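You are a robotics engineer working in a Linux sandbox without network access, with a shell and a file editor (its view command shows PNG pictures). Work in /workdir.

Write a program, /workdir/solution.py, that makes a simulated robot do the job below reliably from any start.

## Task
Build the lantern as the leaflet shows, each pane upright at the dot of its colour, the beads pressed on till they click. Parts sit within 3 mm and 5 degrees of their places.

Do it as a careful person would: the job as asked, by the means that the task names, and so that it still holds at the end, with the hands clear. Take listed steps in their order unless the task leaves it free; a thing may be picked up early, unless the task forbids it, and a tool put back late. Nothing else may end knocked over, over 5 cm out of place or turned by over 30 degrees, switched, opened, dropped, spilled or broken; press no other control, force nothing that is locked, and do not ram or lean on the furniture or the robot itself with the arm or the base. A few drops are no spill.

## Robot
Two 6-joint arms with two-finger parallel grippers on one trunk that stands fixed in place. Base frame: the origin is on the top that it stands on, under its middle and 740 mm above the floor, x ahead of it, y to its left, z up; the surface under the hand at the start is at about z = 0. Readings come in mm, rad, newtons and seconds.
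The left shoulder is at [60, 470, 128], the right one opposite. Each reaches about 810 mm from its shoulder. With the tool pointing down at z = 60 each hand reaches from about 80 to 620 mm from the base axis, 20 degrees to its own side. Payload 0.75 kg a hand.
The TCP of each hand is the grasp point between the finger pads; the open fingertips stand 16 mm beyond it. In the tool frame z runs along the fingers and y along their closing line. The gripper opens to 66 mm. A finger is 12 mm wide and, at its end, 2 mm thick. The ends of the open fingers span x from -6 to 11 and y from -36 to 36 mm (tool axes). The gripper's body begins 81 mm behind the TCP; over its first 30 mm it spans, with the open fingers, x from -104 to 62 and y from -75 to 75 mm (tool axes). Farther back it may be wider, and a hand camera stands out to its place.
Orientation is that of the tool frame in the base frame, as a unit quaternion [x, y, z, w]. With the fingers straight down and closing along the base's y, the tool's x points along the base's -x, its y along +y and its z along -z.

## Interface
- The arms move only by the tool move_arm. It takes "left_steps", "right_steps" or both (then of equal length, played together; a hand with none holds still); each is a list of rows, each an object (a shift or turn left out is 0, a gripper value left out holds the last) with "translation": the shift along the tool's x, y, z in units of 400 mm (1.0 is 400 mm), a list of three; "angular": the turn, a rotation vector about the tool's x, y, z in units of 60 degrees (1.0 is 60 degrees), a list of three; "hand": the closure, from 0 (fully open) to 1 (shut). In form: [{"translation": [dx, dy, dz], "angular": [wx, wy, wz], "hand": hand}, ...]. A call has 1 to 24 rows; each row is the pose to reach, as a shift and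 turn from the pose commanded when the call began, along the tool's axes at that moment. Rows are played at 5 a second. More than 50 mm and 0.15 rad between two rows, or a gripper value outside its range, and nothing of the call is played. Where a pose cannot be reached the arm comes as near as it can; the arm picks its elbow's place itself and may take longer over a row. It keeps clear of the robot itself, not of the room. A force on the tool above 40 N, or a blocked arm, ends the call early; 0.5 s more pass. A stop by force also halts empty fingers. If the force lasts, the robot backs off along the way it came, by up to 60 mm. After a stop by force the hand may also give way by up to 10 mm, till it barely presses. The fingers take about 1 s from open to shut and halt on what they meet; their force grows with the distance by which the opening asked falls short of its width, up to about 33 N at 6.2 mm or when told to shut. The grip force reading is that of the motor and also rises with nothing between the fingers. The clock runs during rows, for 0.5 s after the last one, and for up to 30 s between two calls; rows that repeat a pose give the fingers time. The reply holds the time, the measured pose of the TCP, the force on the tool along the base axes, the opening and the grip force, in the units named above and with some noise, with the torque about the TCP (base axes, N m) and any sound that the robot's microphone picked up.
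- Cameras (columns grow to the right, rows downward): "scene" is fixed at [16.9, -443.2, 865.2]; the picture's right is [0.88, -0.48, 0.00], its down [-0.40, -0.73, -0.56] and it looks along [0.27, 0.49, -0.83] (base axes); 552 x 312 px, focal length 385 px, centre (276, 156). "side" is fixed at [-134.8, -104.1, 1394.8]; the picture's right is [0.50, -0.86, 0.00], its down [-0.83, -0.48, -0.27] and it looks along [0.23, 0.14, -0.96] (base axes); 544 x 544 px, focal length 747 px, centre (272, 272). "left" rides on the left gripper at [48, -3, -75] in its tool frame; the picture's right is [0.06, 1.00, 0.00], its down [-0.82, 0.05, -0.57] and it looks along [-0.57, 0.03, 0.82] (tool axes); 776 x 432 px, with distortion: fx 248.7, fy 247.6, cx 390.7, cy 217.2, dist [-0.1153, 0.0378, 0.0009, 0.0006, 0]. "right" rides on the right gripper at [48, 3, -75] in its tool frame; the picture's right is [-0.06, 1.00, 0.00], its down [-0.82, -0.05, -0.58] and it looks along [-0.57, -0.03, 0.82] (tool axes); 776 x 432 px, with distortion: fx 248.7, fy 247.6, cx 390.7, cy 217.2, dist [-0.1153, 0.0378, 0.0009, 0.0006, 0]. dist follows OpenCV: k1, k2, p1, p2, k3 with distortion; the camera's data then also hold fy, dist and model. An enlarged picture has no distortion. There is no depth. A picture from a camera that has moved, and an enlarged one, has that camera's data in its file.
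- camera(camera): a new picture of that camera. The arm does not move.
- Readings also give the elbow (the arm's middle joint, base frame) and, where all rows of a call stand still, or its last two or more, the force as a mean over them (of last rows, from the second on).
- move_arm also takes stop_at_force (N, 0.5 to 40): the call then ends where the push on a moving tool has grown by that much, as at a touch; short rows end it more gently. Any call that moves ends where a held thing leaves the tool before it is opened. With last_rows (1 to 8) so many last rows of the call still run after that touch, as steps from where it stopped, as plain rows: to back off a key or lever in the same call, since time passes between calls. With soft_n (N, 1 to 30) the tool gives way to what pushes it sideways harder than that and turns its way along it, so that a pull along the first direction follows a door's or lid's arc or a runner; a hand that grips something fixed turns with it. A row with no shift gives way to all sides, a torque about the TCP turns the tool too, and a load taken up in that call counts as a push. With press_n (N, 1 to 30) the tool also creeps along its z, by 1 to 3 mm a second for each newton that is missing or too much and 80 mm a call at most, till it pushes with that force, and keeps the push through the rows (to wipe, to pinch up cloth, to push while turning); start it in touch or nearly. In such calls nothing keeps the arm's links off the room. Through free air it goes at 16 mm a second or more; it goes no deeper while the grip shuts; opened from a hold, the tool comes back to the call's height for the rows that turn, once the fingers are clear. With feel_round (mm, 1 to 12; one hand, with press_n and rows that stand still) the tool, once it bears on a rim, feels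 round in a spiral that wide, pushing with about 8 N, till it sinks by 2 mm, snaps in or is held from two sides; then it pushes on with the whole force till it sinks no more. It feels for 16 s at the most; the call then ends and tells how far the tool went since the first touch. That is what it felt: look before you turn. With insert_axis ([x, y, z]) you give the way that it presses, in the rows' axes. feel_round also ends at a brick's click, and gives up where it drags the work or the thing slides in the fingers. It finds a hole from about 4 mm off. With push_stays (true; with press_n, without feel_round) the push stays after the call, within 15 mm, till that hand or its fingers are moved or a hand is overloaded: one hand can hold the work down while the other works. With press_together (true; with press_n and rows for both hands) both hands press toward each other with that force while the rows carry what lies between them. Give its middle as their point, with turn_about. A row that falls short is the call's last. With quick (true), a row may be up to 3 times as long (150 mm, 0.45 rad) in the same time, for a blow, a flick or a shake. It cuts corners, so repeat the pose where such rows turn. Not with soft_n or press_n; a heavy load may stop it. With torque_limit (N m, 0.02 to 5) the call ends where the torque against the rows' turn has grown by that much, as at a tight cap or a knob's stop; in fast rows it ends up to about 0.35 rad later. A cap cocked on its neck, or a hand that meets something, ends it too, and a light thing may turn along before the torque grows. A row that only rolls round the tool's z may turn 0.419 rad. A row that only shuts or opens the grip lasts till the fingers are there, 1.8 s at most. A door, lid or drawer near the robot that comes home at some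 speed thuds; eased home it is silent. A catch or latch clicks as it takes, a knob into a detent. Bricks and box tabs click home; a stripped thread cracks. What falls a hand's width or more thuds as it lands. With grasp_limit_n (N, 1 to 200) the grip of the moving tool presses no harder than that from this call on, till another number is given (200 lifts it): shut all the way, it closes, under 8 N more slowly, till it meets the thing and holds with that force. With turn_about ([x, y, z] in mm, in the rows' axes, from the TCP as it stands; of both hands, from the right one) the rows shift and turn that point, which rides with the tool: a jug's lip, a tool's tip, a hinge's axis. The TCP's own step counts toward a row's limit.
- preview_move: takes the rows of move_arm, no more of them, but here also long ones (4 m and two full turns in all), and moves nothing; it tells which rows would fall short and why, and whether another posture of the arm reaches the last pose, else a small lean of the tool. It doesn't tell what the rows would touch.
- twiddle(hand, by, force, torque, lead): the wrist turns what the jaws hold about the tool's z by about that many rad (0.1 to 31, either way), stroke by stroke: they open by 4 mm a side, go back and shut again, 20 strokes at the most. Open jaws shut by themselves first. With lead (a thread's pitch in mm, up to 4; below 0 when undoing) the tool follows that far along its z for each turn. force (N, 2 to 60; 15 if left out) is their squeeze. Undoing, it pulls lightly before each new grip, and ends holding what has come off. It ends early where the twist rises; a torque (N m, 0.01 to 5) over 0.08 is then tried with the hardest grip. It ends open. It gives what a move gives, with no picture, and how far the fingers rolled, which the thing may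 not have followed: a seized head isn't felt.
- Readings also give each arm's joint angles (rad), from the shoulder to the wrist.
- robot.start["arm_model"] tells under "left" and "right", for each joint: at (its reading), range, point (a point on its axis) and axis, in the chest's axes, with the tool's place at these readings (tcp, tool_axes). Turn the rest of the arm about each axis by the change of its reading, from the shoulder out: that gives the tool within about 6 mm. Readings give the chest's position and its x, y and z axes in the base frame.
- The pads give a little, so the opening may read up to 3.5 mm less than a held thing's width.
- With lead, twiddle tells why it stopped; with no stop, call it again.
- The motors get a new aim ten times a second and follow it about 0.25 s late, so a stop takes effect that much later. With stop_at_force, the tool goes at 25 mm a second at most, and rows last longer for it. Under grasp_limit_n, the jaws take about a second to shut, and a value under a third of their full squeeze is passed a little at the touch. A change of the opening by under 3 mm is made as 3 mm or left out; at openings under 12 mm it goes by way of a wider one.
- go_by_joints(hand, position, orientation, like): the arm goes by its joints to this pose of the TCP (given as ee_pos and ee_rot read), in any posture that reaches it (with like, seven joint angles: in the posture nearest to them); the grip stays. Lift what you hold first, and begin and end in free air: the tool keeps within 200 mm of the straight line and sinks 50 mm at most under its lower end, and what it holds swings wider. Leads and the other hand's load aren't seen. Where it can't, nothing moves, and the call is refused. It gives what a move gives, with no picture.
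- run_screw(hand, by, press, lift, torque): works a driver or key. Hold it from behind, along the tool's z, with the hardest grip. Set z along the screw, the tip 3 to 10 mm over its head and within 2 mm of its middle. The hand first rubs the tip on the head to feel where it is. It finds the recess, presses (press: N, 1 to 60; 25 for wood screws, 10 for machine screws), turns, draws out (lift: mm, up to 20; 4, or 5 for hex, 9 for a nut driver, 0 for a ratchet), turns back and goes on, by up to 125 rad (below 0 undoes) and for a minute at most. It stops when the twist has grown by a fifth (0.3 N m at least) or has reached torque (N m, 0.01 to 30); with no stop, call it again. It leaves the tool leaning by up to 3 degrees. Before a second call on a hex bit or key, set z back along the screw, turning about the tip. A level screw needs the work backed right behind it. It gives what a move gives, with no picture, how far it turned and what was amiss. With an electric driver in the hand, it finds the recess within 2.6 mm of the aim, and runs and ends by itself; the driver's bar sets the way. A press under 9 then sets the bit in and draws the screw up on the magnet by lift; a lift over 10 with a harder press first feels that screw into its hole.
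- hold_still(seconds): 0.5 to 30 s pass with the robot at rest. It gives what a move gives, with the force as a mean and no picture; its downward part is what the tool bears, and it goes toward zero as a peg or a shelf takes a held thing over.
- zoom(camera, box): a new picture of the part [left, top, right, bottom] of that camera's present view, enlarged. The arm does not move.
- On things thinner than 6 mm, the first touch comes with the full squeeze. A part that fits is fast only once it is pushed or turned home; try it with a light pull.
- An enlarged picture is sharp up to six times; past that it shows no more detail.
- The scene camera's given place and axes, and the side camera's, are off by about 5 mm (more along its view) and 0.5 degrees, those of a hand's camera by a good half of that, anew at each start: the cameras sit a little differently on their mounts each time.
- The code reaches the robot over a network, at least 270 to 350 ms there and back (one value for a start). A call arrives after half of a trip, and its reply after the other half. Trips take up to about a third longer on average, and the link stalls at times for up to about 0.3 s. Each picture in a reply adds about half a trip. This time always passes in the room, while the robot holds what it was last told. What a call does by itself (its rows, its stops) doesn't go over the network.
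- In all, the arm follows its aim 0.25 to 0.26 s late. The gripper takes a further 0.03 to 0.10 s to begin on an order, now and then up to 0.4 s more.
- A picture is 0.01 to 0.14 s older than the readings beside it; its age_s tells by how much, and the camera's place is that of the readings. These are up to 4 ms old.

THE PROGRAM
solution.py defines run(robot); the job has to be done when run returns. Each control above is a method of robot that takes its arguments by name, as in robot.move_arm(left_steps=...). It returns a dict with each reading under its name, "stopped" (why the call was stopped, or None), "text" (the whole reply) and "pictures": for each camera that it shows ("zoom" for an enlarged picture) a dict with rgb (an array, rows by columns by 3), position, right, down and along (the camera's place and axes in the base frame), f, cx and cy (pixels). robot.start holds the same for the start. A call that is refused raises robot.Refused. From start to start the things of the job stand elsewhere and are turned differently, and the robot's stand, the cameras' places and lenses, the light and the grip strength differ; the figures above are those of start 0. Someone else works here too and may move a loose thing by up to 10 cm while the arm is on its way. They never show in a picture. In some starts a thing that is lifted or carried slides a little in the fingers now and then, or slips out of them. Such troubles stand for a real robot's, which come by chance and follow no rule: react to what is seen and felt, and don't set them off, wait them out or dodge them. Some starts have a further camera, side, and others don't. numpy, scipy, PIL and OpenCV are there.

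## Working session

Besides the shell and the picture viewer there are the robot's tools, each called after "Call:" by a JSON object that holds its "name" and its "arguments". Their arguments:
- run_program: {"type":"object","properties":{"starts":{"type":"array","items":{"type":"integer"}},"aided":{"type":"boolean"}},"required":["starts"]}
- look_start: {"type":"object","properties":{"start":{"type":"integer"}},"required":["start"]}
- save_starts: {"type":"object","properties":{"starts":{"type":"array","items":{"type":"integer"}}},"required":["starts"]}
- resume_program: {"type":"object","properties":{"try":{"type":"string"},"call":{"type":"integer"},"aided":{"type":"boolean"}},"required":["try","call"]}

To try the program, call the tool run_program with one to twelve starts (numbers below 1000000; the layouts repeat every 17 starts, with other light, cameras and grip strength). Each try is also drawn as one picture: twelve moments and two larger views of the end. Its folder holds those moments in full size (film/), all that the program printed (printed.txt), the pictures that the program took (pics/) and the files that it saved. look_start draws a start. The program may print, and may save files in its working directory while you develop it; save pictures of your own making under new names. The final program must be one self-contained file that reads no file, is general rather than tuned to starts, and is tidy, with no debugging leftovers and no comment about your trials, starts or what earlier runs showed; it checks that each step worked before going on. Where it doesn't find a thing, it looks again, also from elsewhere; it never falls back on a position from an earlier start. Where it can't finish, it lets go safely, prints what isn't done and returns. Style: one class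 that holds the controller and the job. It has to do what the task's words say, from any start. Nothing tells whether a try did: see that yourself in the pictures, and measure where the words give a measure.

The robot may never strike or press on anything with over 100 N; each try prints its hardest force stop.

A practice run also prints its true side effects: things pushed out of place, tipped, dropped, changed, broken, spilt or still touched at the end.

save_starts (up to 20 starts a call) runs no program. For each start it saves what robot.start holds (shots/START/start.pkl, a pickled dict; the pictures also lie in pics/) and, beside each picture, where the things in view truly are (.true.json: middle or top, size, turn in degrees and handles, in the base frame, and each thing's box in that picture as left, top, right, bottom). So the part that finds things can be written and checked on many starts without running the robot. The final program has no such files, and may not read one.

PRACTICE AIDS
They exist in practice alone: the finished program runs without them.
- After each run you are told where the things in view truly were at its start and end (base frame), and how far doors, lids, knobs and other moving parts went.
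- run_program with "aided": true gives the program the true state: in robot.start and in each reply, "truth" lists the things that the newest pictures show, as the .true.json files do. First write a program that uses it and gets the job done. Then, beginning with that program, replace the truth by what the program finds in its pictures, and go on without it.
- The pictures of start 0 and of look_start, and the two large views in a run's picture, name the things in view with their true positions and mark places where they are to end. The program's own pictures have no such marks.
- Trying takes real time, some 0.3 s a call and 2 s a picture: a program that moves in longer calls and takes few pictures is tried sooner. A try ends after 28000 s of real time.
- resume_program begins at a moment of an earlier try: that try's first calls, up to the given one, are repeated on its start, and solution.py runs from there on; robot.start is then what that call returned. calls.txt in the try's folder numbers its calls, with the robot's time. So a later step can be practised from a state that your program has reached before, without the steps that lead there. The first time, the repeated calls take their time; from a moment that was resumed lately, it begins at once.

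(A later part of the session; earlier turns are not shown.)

```bash
cd /workdir; ls; wc -l src/*; cat src/e_body.py
```

```text
dev
m1.png
m2.png
m3.png
mont.py
pics
runs
shots
solution.py
src
start0
truth_all.txt
      0 src/__pycache__
    127 src/a_head.py
    198 src/b_shapes.py
    311 src/c_vision.py
     41 src/d_calib.py
    164 src/e_body.py
   1108 src/f_job.py
   1949 total
from d_calib import *
#<<<

# ---------------------------------------------------------------- the robot's own body

OPEN = 66.0
FINGER_CUTS = (16, 7, 0, -7, -14, -21, -28, -36, -46, -79)    # along the tool's z, between a finger's pieces
GRIPPER = np.array([box(22, 75, -100, -79), box(28, 28, -135, -100), box(38, 42, -215, -135),
                    box(38, 24, -145, -88, (-66, 0)), box(21, 9, -92, -66, (43, 0))])
UPPER_ARM = np.array([[(70, -45, -20), (330, 45, 75)]], float)
FOREARM = np.array([[(-25, -40, -28), (325, 40, 28)]], float)
MAST = np.array([box(50, 50, 0, 50), box(32, 32, 50, 105), box(130, 130, 640, 760, (-130, 0))]
                + [box(28, 18, z, z + 60, (22 - 0.32 * z, 0)) for z in range(100, 640, 60)])
FOOT = np.array([box(95, 95, 0, 20), box(66, 66, 20, 85), box(60, 55, 0, 70, (-140, 0))])
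FRICTION = np.array([4.5, 10, 6.5, 2.5, 2.5, 4]) / 1000  # what the joints trail behind their aim
STIFFNESS = np.array([290, 290, 290, 95, 95, 95.0])     # N m for a rad
LEVERS = np.array([550, 550, 420, 200, 220, 110.0])     # mm that the hand may move for a rad of each joint


def finger_boxes(gap):
    """The fingers, which grow wider and thicker from their tips back."""
    boxes = []
    for front, back in itertools.pairwise(FINGER_CUTS):
        behind = 16 - (front + back) / 2
        wide, thick = np.clip(4.7 + 0.31 * behind, 6.5, 25), min(2 + 0.35 * behind, 22)
        boxes += [box(wide, thick / 2, back, front, (0, side * (gap + thick) / 2)) for side in (-1, 1)]
    return np.array(boxes)


def gripper_boxes(gap):
    return np.vstack([finger_boxes(gap), GRIPPER])


@functools.cache
def link_points(gap):
    """Points over the upper arm, the forearm and the gripper, each in its own frame."""
    return skin(UPPER_ARM, 35), skin(FOREARM, 30), np.vstack([skin(finger_boxes(gap), 12), skin(GRIPPER, 16)])


def arm_solids(arm, angles, gap):
    """The links of an arm as pairs of a pose and boxes."""
    return list(zip(arm_frames(arm, angles), (UPPER_ARM, FOREARM, gripper_boxes(gap))))


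def box_distance(points, boxes):
    """How far the nearest of some points is from some boxes, for each row of points."""
    points = points[..., None, :]
    beyond = np.maximum(np.maximum(boxes[:, 0] - points, points - boxes[:, 1]), 0)
    return np.linalg.norm(beyond, axis=-1).min(axis=(-1, -2))


def comfort(arm, angles):
    """How far, in rad, postures are from the joints' ends, a stretched elbow, a straight wrist and
    a wrist above the shoulder. It is below 0 for those that are out of reach or bring the gripper
    near its own arm or foot."""
    _, rise, bend, roll, pitch, _ = np.moveaxis(angles, -1, 0)
    spare = np.min([np.minimum(angles - arm.low, arm.high - angles).min(axis=-1),
                    -0.25 - bend, pitch - 0.2, 2.0 - np.abs(roll), 1.5 - rise - bend / 2], axis=0)
    spare = np.nan_to_num(spare, nan=-1.0)
    fine = spare > 0
    upper, fore, tool = arm_frames(arm, angles[fine])
    corners = skin(np.vstack([GRIPPER[[0, 3]], [box(6, 36, 15, 16)]]), 999)
    apart = np.minimum(box_distance(apply(inv(upper) @ tool, corners), UPPER_ARM) - 20,
                       box_distance(apply(inv(fore) @ tool, corners), FOREARM))
    from_foot = box_distance(apply(inv(tool), np.array([(*arm.root[:2, 3], 20)])), gripper_boxes(OPEN))
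    spare[fine] = np.minimum(spare[fine], np.minimum(apart - 15, from_foot - 130) / 100)
    return spare


def span(angles, others):
    """About how far the hand moves between postures."""
    return np.linalg.norm((angles - others) * LEVERS, axis=-1)


def between(start, end, step, lever=200):
    """The poses of a straight move, without the first one, in steps of under so many mm. A turn
    counts by what it moves the end of a lever."""
    move = untwist(inv(start) @ end)
    count = int(max(np.linalg.norm(move[:3]), lever * np.linalg.norm(move[3:])) / step) + 1
    return start @ np.array([twist(move * part) for part in np.linspace(0, 1, count + 1)[1:]])


def sag(angles):
    """What the joints hang below their aim."""
    return (np.array([0, 11, 11, 0, 0, 0]) + np.array([0, 15, -3, 0, 0, 0]) * np.cos(angles[1])) / 1000


def push_lead(arm, angles, point):
    """How far the joints must be aimed ahead to push straight down with 1 N at a point of the tool."""
    heights = apply(tool_pose(arm, angles + 1e-3 * np.eye(7, 6)), point)[:, 2]
    return (heights[6] - heights[:6]) / STIFFNESS


# ---------------------------------------------------------------- grips

# For each hold: where along the thing the pads go and how far down the fingertips may reach, the
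# number of ways round, the most that the tool leans, the width held and the opening to take it.
GRIPS = {
    "light": SimpleNamespace(places=[(0, 4.5)], ways=24, lean=70, width=38, opening=54),
    "flame": SimpleNamespace(places=[(0, 18)], ways=24, lean=80, width=9, opening=26),
    "post": SimpleNamespace(places=[(0, 60), (-4, 60), (4, 60)], ways=4, lean=70, width=24, opening=48),
    "pane": SimpleNamespace(places=[(0, 67), (-16, 67), (16, 67), (-21, 42), (21, 42)],
                            ways=2, lean=80, width=3, opening=24),
    "roof": SimpleNamespace(places=[(0, 11)], ways=4, lean=60, width=34, opening=60),
    "bead": SimpleNamespace(places=[(0, 4)], ways=24, lean=60, width=18, opening=36),
}
PAD = 8.0       # the middle of the pads, beyond the TCP
BACK = 55.0     # how far behind a grip the hand starts


@functools.cache
def grip_poses(hold):
    """Tool poses in a thing's frame that close level across it, and a cost for each."""
    grip = GRIPS[hold]
    leans = np.arange(-grip.lean, grip.lean + 1, 10) * DEG
    x, z, tilt = np.array([(x, z, lean) for x, z in grip.places for lean in leans]).T
    poses = shift(x, 0, z + 8 * np.cos(tilt) + 6.5 * np.abs(np.sin(tilt))) @ turn(Y, np.pi - tilt) @ shift(z=-PAD)
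    return poses, (tilt / (40 * DEG)) ** 2 + np.abs(x) / 30


def ways_round(kind):
    return turn(Z, np.arange(GRIPS[kind].ways) * 2 * np.pi / GRIPS[kind].ways)


def pane_takings():
    """The grips on a pane, both ways round."""
    return (ways_round("pane")[:, None] @ grip_poses("pane")[0]).reshape(-1, 4, 4)


def passing_costs(grips):
    """What it costs to pass a pane from each of these grips to each taking. It is infinite where
    the grippers would come too close, or would have to face each other. A single grip is one that
    is made already, and needs less to spare."""
    body, moves = link_points(GRIPS["pane"].opening)[2], inv(grips)[:, None] @ pane_takings()
    tree, costs, margin = cKDTree(body), np.full(moves.shape[:2], np.inf), 1.0 if len(grips) > 1 else 0.85
    for pair in zip(*np.nonzero(margin * np.abs(moves[..., 2, 2]) < 0.55)):
        apart = tree.query(apply(moves[pair], body), distance_upper_bound=40)[0]
        if apart.min() > 12 * margin and apart[body[:, 2] < -40].min() > 35 * margin:
            costs[pair] = 6 + 20 / apart.min()
    return costs


@functools.cache
def usual_passing_costs():
    return passing_costs(grip_poses("pane")[0])


@functools.cache
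def passing_spots():
    """Poses in the air where a pane may change hands."""
    x, y, z, yaw, roll = map(np.ravel, np.meshgrid((180, 260, 340), (-120, 0, 120), (220, 290),
                                                   np.arange(0, 360, 20) * DEG, np.arange(-60, 61, 20) * DEG))
    return shift(x, y, z) @ turn(Z, yaw) @ turn(Y, roll)


def grip_angles(arm, poses, grip):
    """An arm's angles at a grip on a thing in these poses, and where it starts from behind that."""
    return arm_angles(arm, np.stack([poses @ grip, poses @ grip @ shift(z=-BACK)]))


def passing_ease(arm, grip):
    """How easily an arm holds a pane by this grip at each of the passing spots."""
    angles = grip_angles(arm, passing_spots(), grip)
    return np.min(np.minimum(comfort(arm, angles), 0.6) - np.abs(np.nan_to_num(angles[..., 3])) / 10, axis=0)wc: src/__pycache__: Is a directory
```

```bash
cd /workdir; sed -n 1,480p src/f_job.py
```

```text
from e_body import *
#<<<

# ---------------------------------------------------------------- the job

ROOM = 25.0         # kept round the arm and its load on the way
HOVER = 140.0       # the height of a part's foot when it is brought over the base
LIFT = 35.0         # how far a part goes straight up from the table
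RELEASE = 14.0      # how far the fingers open to let a part go
FLAT = np.array([1, 1, 0, 0, 0, 1.0])                   # the play of a thing that stands on the table
FINEST = 3.5        # pixels to a mm, at most, in an enlarged picture
VIEW_PLAY = np.array([1.0] * 3 + [0.3 * DEG] * 3)
PANE_PLAY = np.array([1.5, 1.5, 0, 0, 1.5 * DEG, 0])    # in its slot of the block
LYING = shift(z=12) @ turn(Y, QUARTER) @ shift(z=-45)   # a post on its side
STOCK = {"leaflet": 1, "block": 1, "roof": 1, "post": 4, "light": 1, "bead": 4}
# The share of a part's outline that must be found for the part to count as seen.
LEAST = {"light": 0.45, "post": 0.5, "pane": 0.5, "roof": 0.5, "bead": 0.25}
# The widths of the searches that are made for a part at each degree of doubt about where it is.
SEARCHES = {0.25: (0.5,), 1: (1, 0.4), 5: (3, 1, 0.4)}
# How high above its seat a part's foot comes free of what it slides on or into.
ENTRY = {"light": 5.0, "post": ROD_TIP - DECK, "pane": POST_TOP - DECK,
         "roof": ROD_TIP - POST_TOP, "bead": ROD_TIP - ROOF_TOP}
# How hard, in N, a part may be pushed before it has entered its seat.
TOUCH = {"light": 0, "post": 5, "pane": 5, "roof": 5, "bead": 10}
# How far above its seat a part may be let go.
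LOOSE = {"light": 2.7, "post": 8.0, "pane": 8.0, "roof": 4.0, "bead": 4.0}


def play_of(length, angle):
    return np.array([length] * 3 + [angle * DEG] * 3)


def new_thing(kind, form, local, parent=None):
    return SimpleNamespace(kind=kind, hold=kind, shape=form, local=local, parent=parent, rest=np.eye(4),
                           colour=None, seated=False, likeness=1.0, misses=0)


def corners(thing, tools=None):
    boxes = thing.shape.boxes
    return apply(pose_of(thing, tools), skin([(boxes[:, 0].min(axis=0), boxes[:, 1].max(axis=0))], 999))


class Lantern:
    """Drives both arms, keeps track of the parts and puts them together."""

    def __init__(self, robot):
        self.robot, self.reply = robot, robot.start
        self.lenses = {name: robot.start["pictures"][name] for name in HANDS + ("scene",)}
        self.balance = {name: table_grey(lens) for name, lens in self.lenses.items()}
        self.nominal = {hand: nominal_arm(robot.start, hand) for hand in HANDS}
        for hand, arm in self.nominal.items():
            arm.camera = inv(self.reading(hand)) @ camera_pose(self.lenses[hand])
        self.arms = {hand: corrected_arm(self.nominal[hand], 0 * ERROR_PLAY) for hand in HANDS}
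        self.drives = {hand: SimpleNamespace() for hand in HANDS}
        for hand in HANDS:
            self.lose_aim(hand)
        self.fixtures = np.vstack([MAST] + [FOOT + (*arm.root[:2, 3], 0) for arm in self.nominal.values()])
        self.fixture_cloud = skin(self.fixtures, 14)
        self.floor = 260.0      # nothing goes lower till the table has been looked over
        self.scene, self.base, self.dots, self.table, self.eases = [], None, {}, None, {}
        self.snaps, self.troubles = 0, (RuntimeError, robot.Refused)
        self.barred = {hand: [] for hand in HANDS}
        self.rng = np.random.default_rng(0)

    # ------------------------------------------------------------ readings

    def call(self, control, **arguments):
        """Uses one of the robot's controls, and counts the beads that are heard to snap on or pop off."""
        reply = getattr(self.robot, control)(**arguments)
        heard = " ".join(re.findall("heard:.*", reply["text"]))
        self.snaps += len(re.findall("snap|click", heard)) - heard.count("pop")
        return reply

    def reading(self, hand):
        pose = shift(*self.reply[hand + "_ee_pos"])
        pose[:3, :3] = Rotation.from_quat(self.reply[hand + "_ee_rot"]).as_matrix()
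        return pose

    def angles(self, hand):
        return arm_angles(self.nominal[hand], self.reading(hand)) + self.arms[hand].offsets

    def tool(self, hand):
        return tool_pose(self.arms[hand], self.angles(hand))

    def tools(self):
        return {hand: self.tool(hand) for hand in HANDS}

    def gap(self, hand):
        return self.reply[hand + "_finger_gap"]

    def load(self, hand):
        return next((thing for thing in self.scene if thing.parent == hand), None)

    # ------------------------------------------------------------ moving

    def lose_aim(self, hand):
        """Goes on from the reading, where the pose that the robot aims at isn't known."""
        vars(self.drives[hand]).update(aim=self.reading(hand), goal=self.angles(hand), lead=-sag(self.angles(hand)),
                                       slack=np.zeros(6), known=False)

    def correct(self, hand, by):
        """Takes an arm's angles to be by so much larger than they were thought to be."""
        self.arms[hand].offsets = self.arms[hand].offsets + by
        self.drives[hand].goal = self.drives[hand].goal + by

    def renew_aim(self, hand):
        """Gives the robot a known pose to aim at."""
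        drive = self.drives[hand]
        angles = self.angles(hand)
        pose = tool_pose(self.nominal[hand], angles + sag(angles) - self.arms[hand].offsets)
        try:
            self.reply = self.call("go_by_joints", hand=hand, position=pose[:3, 3].tolist(),
                                   orientation=Rotation.from_matrix(pose[:3, :3]).as_quat().tolist(),
                                   like=self.reply[hand + "_joint angles"])
        except self.robot.Refused:
            return
        self.lose_aim(hand)
        if not self.reply["stopped"]:
            drive.aim, drive.known, drive.lead = pose, True, np.zeros(6)

    def play(self, hand, path, gap=None, push=0.0):
        """Sends an arm through these angles, each a little ahead for friction, and by push. Returns
        whether it went all the way."""
        drive, aims = self.drives[hand], [self.drives[hand].aim]
        if not np.isfinite(path).all():
            raise RuntimeError("a pose is out of reach")
        for angles in path:
            drive.slack = np.clip(drive.slack + 6 * (angles - drive.goal), -FRICTION, FRICTION)
            drive.goal = angles
            ahead = angles + sag(angles) + drive.lead + drive.slack + push
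            aims.extend(between(aims[-1], tool_pose(self.nominal[hand], ahead - self.arms[hand].offsets), 48, 340))
        closure = {} if gap is None else {"hand": 1 - gap / OPEN}
        for first in range(1, len(aims), 24):
            moves = [untwist(inv(drive.aim) @ aim) for aim in aims[first:first + 24]]
            rows = [{"translation": (move[:3] / 400).tolist(), "angular": (move[3:] / (60 * DEG)).tolist(), **closure}
                    for move in moves]
            self.reply = self.call("move_arm", **{hand + "_steps": rows})
            drive.aim = aims[first + len(rows) - 1]
            if "out of reach" in self.reply["text"]:
                self.barred[hand].append(drive.goal)
            if "out of reach" in self.reply["text"] or self.reply["stopped"]:
                self.lose_aim(hand)
                return False
        return True

    def set_gap(self, hand, gap):
        self.play(hand, [self.drives[hand].goal] * 2, gap)

    def slide(self, hand, pose, step=8.0, push=0.0):
        """Moves the tool in a straight line, by so many mm a row."""
        arm = self.arms[hand]
        poses = between(tool_pose(arm, self.drives[hand].goal), pose, step)
        path = arm_angles(arm, np.concatenate([poses, poses[-1:]]))
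        if np.abs(np.diff(np.vstack([self.drives[hand].goal, path]), axis=0)).max() > 0.5:
            raise RuntimeError("the wrist is at its end")
        return self.play(hand, path, push=push)

    def make_up(self, hand, pose, share=0.8):
        """Makes up, in later moves, for a share of what the tool is short of a pose. Returns that."""
        drive, short = self.drives[hand], np.clip(arm_angles(self.arms[hand], pose) - self.angles(hand), -0.02, 0.02)
        drive.lead = np.clip(drive.lead + share * np.nan_to_num(short), -0.04, 0.04)
        return short

    def settle(self, hand, pose, within, tries):
        """Moves the tool to a pose nearby, and makes up for what it falls short till the pads are
        within so many mm. Returns whether nothing held it back."""
        drive, going = self.drives[hand], self.slide(hand, pose)
        for fade in 0.8 ** np.arange(tries):
            if not going or np.abs(apply(self.tool(hand) - pose, (0, 0, PAD))).max() < within:
                break
            drive.slack = np.clip(drive.slack + 4 * self.make_up(hand, pose, 0.7 * fade) * fade, -FRICTION, FRICTION)
            going = self.play(hand, [drive.goal] * 2)
        return going and np.abs(apply(self.tool(hand) - pose, (0, 0, PAD))).max() < within + 3

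    def travel(self, hand, goal, gap=None):
        """Takes an arm to a posture by a free way."""
        drive = self.drives[hand]
        if not np.isfinite(goal).all():
            raise RuntimeError("a pose is out of reach")
        self.correct(hand, self.arms[hand].usual - self.arms[hand].offsets)
        if not drive.known and self.clearance(hand, self.angles(hand)[None])[0] > 12:
            self.renew_aim(hand)
        for stop in self.route(hand, goal):
            drive.lead = drive.lead * (not drive.known)
            speed = 0.75 if self.load(hand) else 1.0
            poses = tool_pose(self.arms[hand], np.linspace(drive.goal, stop, 9))
            steps = np.array([untwist(move) for move in inv(poses[:-1]) @ poses[1:]])
            shifted, turned = np.linalg.norm(steps.reshape(-1, 2, 3), axis=2).max(axis=0)
            count = int(8 * max(shifted / 36, turned / 0.11) / speed) + 1
            parts = np.r_[np.arange(1, count + 1) / count, 1][:, None]
            if not self.play(hand, drive.goal + parts * (stop - drive.goal), gap):
                raise RuntimeError(f"the {hand} arm was stopped on its way")
            if span(self.angles(hand), stop) > 30:
                self.lose_aim(hand)
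                self.barred[hand].append(stop)
                raise RuntimeError(f"the {hand} arm didn't get where it was sent")

    def park(self, hand):
        x, y = self.arms[hand].root[:2, 3]
        goal = arm_angles(self.arms[hand], shift(x + 230, y, 350) @ turn(Y, np.pi))
        if span(self.angles(hand), goal) > 30:
            self.travel(hand, goal)

    # ------------------------------------------------------------ keeping clear

    def arm_points(self, hand, angles, gap=None):
        """Points over an arm and its gripper: as it is, with its load, or empty and open by gap."""
        frames, load = arm_frames(self.arms[hand], angles), self.load(hand)
        parts = list(zip(frames, link_points(round(self.gap(hand) if gap is None else gap))))
        if load and gap is None:
            parts.append((frames[2] @ load.local, load.shape.cloud))
        return np.concatenate([apply(pose, points) for pose, points in parts], axis=-2)

    def obstacles(self, hand, ignore=None, other_arm=True):
        """Search trees of the things and of the other arm, each with the extra room that it needs."""
        things = [t for t in self.scene if t.parent not in HANDS and t is not ignore]
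        clouds = [(np.vstack([self.fixture_cloud] + [apply(pose_of(t), t.shape.cloud) for t in things]), 0.0)]
        if other_arm:
            clouds.append((self.arm_points(OTHER[hand], self.angles(OTHER[hand])), 25.0))
        return [(cKDTree(cloud), extra) for cloud, extra in clouds]

    def clearance(self, hand, angles, gap=None, obstacles=None):
        """How near an arm comes to anything in each of these postures, up to a little over ROOM."""
        points, back = self.arm_points(hand, angles, gap), inv(tool_pose(self.arms[hand], angles))
        links = sum(len(part) for part in link_points(0)[:2])
        room = np.minimum(points[:, links:, 2].min(axis=1) - self.floor, ROOM + 10)
        for tree, extra in obstacles or self.obstacles(hand):
            distances, numbers = tree.query(points, distance_upper_bound=ROOM + 10 + extra)
            nearest = np.take_along_axis(numbers, np.argpartition(distances, 50)[:, :50], axis=1) % tree.n
            inner = box_distance(apply(back, tree.data[nearest]), gripper_boxes(self.gap(hand) if gap is None else gap))
            room = np.minimum(room, np.minimum(distances.min(axis=1), inner) - extra)
        return room

    def allowed(self, hand, angles, spare):
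        """Which postures have this much comfort and lie away from those that the arm has failed at."""
        fine = comfort(self.arms[hand], angles) > spare
        for barred in self.barred[hand]:
            fine &= span(angles, barred) > 45
        return fine

    def route(self, hand, goal, room=ROOM):
        """The stops of a short way to a posture that leaves this much room, or else a little less."""
        arm, obstacles = self.arms[hand], self.obstacles(hand)
        ends = np.array([self.drives[hand].goal, goal])
        at_ends = self.clearance(hand, ends, obstacles=obstacles)

        def free(a, b):
            way = np.linspace(a, b, int(span(a, b) / 22) + 3)[1:-1]
            need = np.minimum((at_ends - 2 + room / 200 * span(way[:, None], ends)).min(axis=1), room)
            return all(np.all(self.clearance(hand, way[i::3], obstacles=obstacles) > need[i::3])
                       for i in range(min(3, len(way))))

        if free(*ends):
            return ends[1:]
        poses = tool_pose(arm, ends)
        near = [arm_angles(arm, moved) for far in (60, 130, 220)
                for moved in (shift(z=far) @ poses, poses @ shift(z=-far))]
        near += [ends + (0, rise, 0, 0, 0, 0) for rise in (0.15, 0.3, 0.5)]
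        mixed = ends[0] + self.rng.uniform(0, 1, (60, 6)) * (ends[1] - ends[0])
        mixed += self.rng.normal((0, 0.35, 0, 0, 0, 0), 0.25, (60, 6))
        stops = np.vstack(near + [mixed])
        stops = stops[self.allowed(hand, stops, 0)]
        stops = np.vstack([ends, stops[self.clearance(hand, stops, obstacles=obstacles) > room]])
        lengths, tried = span(stops[:, None], stops) + 120, set()
        lengths[0, 1] = lengths[1, 0] = np.inf
        for _ in range(150):
            before, way = dijkstra(lengths, indices=1, return_predecessors=True)[1], [0]
            while way[-1] not in (1, -9999):
                way.append(before[way[-1]])
            if way[-1] != 1:
                break
            for leg in zip(way, way[1:]):
                if leg not in tried and not free(*stops[list(leg)]):
                    lengths[leg] = lengths[leg[::-1]] = np.inf
                    break
                tried.add(leg)
            else:
                return stops[way[1:]]
        if room > 10:
            return self.route(hand, goal, 0.6 * room)
        self.barred[hand].append(goal)
        raise RuntimeError(f"the {hand} arm finds no free way")

    # ------------------------------------------------------------ looking

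    def snap(self, camera, points=None):
        """An enlarged picture round these points, or of the whole view, with the arms' readings."""
        lens = self.lenses[camera]
        size = np.array(lens["rgb"].shape[1::-1])
        low, high = 0 * size, size
        if points is not None:
            pose = self.tool(camera) @ self.arms[camera].camera if camera in HANDS else camera_pose(lens)
            eye = SimpleNamespace(pose=pose, focal=lens["f"], centre=(lens["cx"], lens["cy"]))
            pixels = project(eye, points).clip(0, size)
            least = max(1 / 6, lens["f"] / FINEST / np.linalg.norm(points.mean(axis=0) - pose[:3, 3]))
            half = size * np.clip(np.max((np.ptp(pixels, axis=0) * 1.1 + 8) / size), min(least, 1), 1) / 2
            middle = np.clip((pixels.min(axis=0) + pixels.max(axis=0)) / 2, half, size - half)
            low, high = middle - half, middle + half
        part = np.r_[low, high].clip(0, np.tile(size, 2))
        picture = self.call("zoom", camera=camera, box=part.tolist())["pictures"]["zoom"]
        read = {hand: self.reading(hand) for hand in HANDS}
        if camera in HANDS:
            read[camera] = camera_pose(picture) @ inv(self.nominal[camera].camera)
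        return SimpleNamespace(camera=camera, picture=picture, gaps={hand: self.gap(hand) for hand in HANDS},
                               angles={hand: arm_angles(self.nominal[hand], read[hand]) for hand in HANDS})

    def view(self, shot):
        """A picture placed by what is now known of the arms."""
        view = make_view(shot.picture, self.balance[shot.camera], shot.camera)
        view.robot = [(np.eye(4), self.fixtures)]
        for hand, arm in self.arms.items():
            solids = arm_solids(arm, shot.angles[hand] + arm.offsets, shot.gaps[hand])
            view.tools[hand] = solids[2][0]
            if hand == shot.camera:
                view.pose, solids = view.tools[hand] @ arm.camera, [(view.tools[hand], solids[2][1][:-1])]
            view.robot += solids
        return view

    def look(self, camera, points=None):
        return self.view(self.snap(camera, points))

    def viewpoints(self, hand, points, elevations, distances, rolls=(-70, -35, 0, 35, 70), aside=22, ignore=None):
        """Postures from which a hand's camera looks at some points, with the directions of sight
        and the share of the points that nothing hides."""
        arm, middle = self.arms[hand], points.mean(axis=0)
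        grid = np.meshgrid(np.arange(0, 360, 15) * DEG, np.array(elevations) * DEG, distances)
        bearing, elevation, distance = map(np.ravel, grid)
        eyes = shift(*middle) @ turn(Z, bearing) @ turn(Y, QUARTER + elevation) @ shift(z=-distance)
        poses = eyes[:, None] @ turn(Z, np.array(rolls) * DEG) @ turn(Y, aside * DEG) @ shift(*-arm.camera[:3, 3])
        angles = arm_angles(arm, poses)
        fine = self.allowed(hand, angles, 0.1) & (poses[..., 2, 3] > self.floor + ROOM) & (poses[..., 0, 3] > 0)
        tools, other = self.tools(), OTHER[hand]
        solids = [(np.eye(4), self.fixtures)] + arm_solids(self.arms[other], self.angles(other), self.gap(other))
        solids += [(pose_of(t, tools), t.shape.boxes) for t in self.scene if t is not ignore]
        shown = np.zeros(len(eyes))
        for i in np.flatnonzero(fine.any(axis=1)):
            shown[i] = 1 - np.any([hidden(points, eyes[i, :3, 3], *solid, own=True) for solid in solids], axis=0).mean()
        rows = np.nonzero(fine)[0]
        return angles[fine], eyes[rows, :3, 2], shown[rows]

    def best_free(self, hand, angles, merits):
        """The number of the best of these postures that is free."""
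        obstacles = self.obstacles(hand)
        order = np.argsort(span(angles, self.angles(hand)) / 5000 - merits)
        for first in range(0, len(order), 20):
            few = order[first:first + 20]
            few = few[self.clearance(hand, angles[few], obstacles=obstacles) > ROOM]
            if len(few):
                return few[0]
        raise RuntimeError(f"the {hand} camera finds no place to look from")

    def go_best(self, hand, angles, merits, tries=3):
        """Takes an arm to the best of these postures that it can get to, and returns that."""
        best = angles[self.best_free(hand, angles, merits)]
        try:
            self.travel(hand, best, None if self.load(hand) else OPEN)
        except RuntimeError:
            if tries == 1 or self.reply["stopped"]:
                raise
            return self.go_best(hand, angles, merits - 9 * (span(angles, best) < 120), tries - 1)
        return best

    def locate(self, thing, views, play, least=0.3):
        """Fits a thing to some views. If it isn't there, it stays as it was and False is returned."""
        before, scene = thing.local, [t for t in self.scene if t is not thing] + [thing]
        gain, shares = fit(views, loose(thing, play), scene, (1, 0.33))
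        if len(views) > 1:
            shares = refine(views, [loose(thing, play / 3)] + [loose(view, VIEW_PLAY) for view in views], scene)
        share, count = shares[id(thing)]
        if gain < 0.2 or share < least or count < 15:
            thing.local = before
        return thing.local is not before

    # ------------------------------------------------------------ getting to know the table

    def look_over(self, hand, wide=0.0):
        """Pictures of a hand's side of the table from high above."""
        side, shots = np.sign(self.arms[hand].root[1, 3]), []
        for x, y in ((400, 420), (145, 220), (380, 30)):
            points = oblong(60, 60, 0, np.array([x, side * y]) + self.rng.uniform(-wide, wide, 2))
            angles, sights, shown = self.viewpoints(hand, points, (50, 65, 80), (470, 540), range(-180, 180, 30), 12)
            with contextlib.suppress(RuntimeError):
                self.go_best(hand, angles, shown - sights[:, 2] + self.rng.uniform(0, wide / 300, len(shown)))
            shots.append(self.snap(hand))
        self.park(hand)
        return shots

    def find_base(self, shots):
        """The base's rough pose, from the picture that shows it best."""
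        found = []
        for view in map(self.view, shots):
            base = new_thing("base", base_shape(), next(likely_places([view], base_shape(), {}, [])))
            gain, shares = fit([view], loose(base, FLAT * play_of(10, 7)), [base], (1, 0.4))
            share, count = shares[id(base)]
            found.append((gain * share * min(count, 100), base))
        return max(found, key=lambda pair: pair[0])[1]

    def look_at_base(self, hand, shots):
        """Close pictures of the base from several sides. Two of the whole view are added to shots."""
        points = corners(self.base)
        angles, _, shown = self.viewpoints(hand, points, (30, 42, 55, 70, 82), (300, 360, 430, 520), ignore=self.base)
        far = np.linalg.norm(tool_pose(self.arms[hand], angles)[:, :3, 3] - points.mean(axis=0), axis=1)
        visited, close = [self.angles(hand)], []
        for count in range(8):
            novelty = np.linalg.norm((angles[:, None] - visited) * (2, 1.5, 1.5, 1, 1, 0.5), axis=2).min(axis=1)
            visited.append(self.go_best(hand, angles, np.minimum(novelty, 1.5) + 3 * shown - far / 500))
            close.append(self.snap(hand, points + 0.35 * (points - points.mean(axis=0))))
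            if count % 4 == 0:
                shots.append(self.snap(hand))
        self.park(hand)
        return close

    def sight_base(self, shot, play):
        """A picture's view, moved within a play till it shows the base where that stands; or None."""
        view, scene = self.view(shot), [self.base]
        view.robot = []
        for scale in (1, np.array([1, 1, 1, 0.3, 0.3, 0.5])):
            seek([view], loose(view, play * scale), scene, things=scene)
        return view if refine([view], [loose(view, play_of(12, 6))], scene, scene)[id(self.base)][0] > 0.55 else None

    def adopt(self, errors):
        for hand in HANDS:
            self.drives[hand].goal = self.drives[hand].goal + errors[hand][:6] - self.arms[hand].offsets
            self.arms[hand] = corrected_arm(self.nominal[hand], errors[hand])

    def calibrate(self, close):
        """Finds out from close pictures of the base how it and the arms truly stand, and the colours
        of its dots. Returns whether that worked."""
        for play, limit in ((play_of(8, 3.2), 30), (play_of(4, 1), 1.5), (play_of(2, 0.5), 1.5)):
            pairs = [(shot, view) for shot in close if (view := self.sight_base(shot, play))]
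            if min(sum(shot.camera == hand for shot, _ in pairs) for hand in HANDS) < 4:
                self.adopt(dict.fromkeys(HANDS, 0 * ERROR_PLAY))
                return False
            dots = apply(self.base.local, circle(DOT_OUT, DECK, count=4))
            sightings = [(shot.camera, shot.angles[shot.camera], inv(view.pose) @ self.base.local)
                         for shot, view in pairs]
            errors, self.base.local, misses = solve_errors(self.nominal, sightings, self.base.local)
            self.adopt(errors)
            strays = [id(shot) for (shot, _), miss in zip(pairs, misses) if miss > limit]
            close = [shot for shot in close if id(shot) not in strays]
        colours = np.array([sum(sample(colour_map(view, colour), project(view, dots)[None])[0] for _, view in pairs)
                            for colour in PANE_COLOURS])
        sides = max(itertools.permutations(range(4)), key=lambda order: colours[range(4), order].sum())
        self.dots = dict(zip(PANE_COLOURS, sides))
        return True

    def try_out(self, kind, pose, views):
        """A thing fitted to the views from a rough pose, with how much it looks like its kind."""
        thing = new_thing(kind, SHAPES[kind](), pose)
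        play = FLAT * play_of(4 + thing.shape.boxes[0, 1, 0] / 20, 8 if thing.shape.symmetry < 24 else 0)
        gain, shares = fit(views, loose(thing, play), self.scene + [thing], (1, 0.5))
        share, points = shares[id(thing)]
        thing.likeness = gain * share * points / (points + 40)
        return thing

    def find(self, kind, count, views, known):
        """Adds to the scene what looks like this kind of thing, till that many clearly do."""
        found = []
        for pose in itertools.islice(likely_places(views, SHAPES[kind](), known, self.scene), 2 * count + 3):
            starts = [pose @ turn(Z, angle * DEG) for angle in ((0, 30, 60) if kind == "post" else (0,))]
            thing = max((self.try_out(kind, start, views) for start in starts), key=lambda t: t.likeness)
            apart = min(np.linalg.norm((pose_of(t) - thing.local)[:2, 3]) for t in self.scene if t.parent not in HANDS)
            if thing.likeness > 0.08 and apart > 17:
                self.scene.append(thing)
                found.append(thing)
            if sum(t.likeness > 0.22 for t in found) >= count:
                break
        return found

    def find_fallen(self, views, known):
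        """Adds the posts that clearly lie on their sides, each with that end as its top which is
        easier to take. Returns how many there are."""
        grips = grip_poses("post")[0]
        for count, pose in enumerate(likely_places(views, fallen_post_shape(), known, self.scene)):
            post = self.try_out("post", pose @ LYING, views)
            if post.likeness < 0.25:
                return count
            ends = [post.local, post.local @ shift(z=90) @ turn(X, np.pi)]
            costs = [min(self.table_costs(hand, post, end, grips).min() for hand in HANDS) for end in ends]
            post.rest, post.local = LYING, ends[np.argmin(costs)]
```

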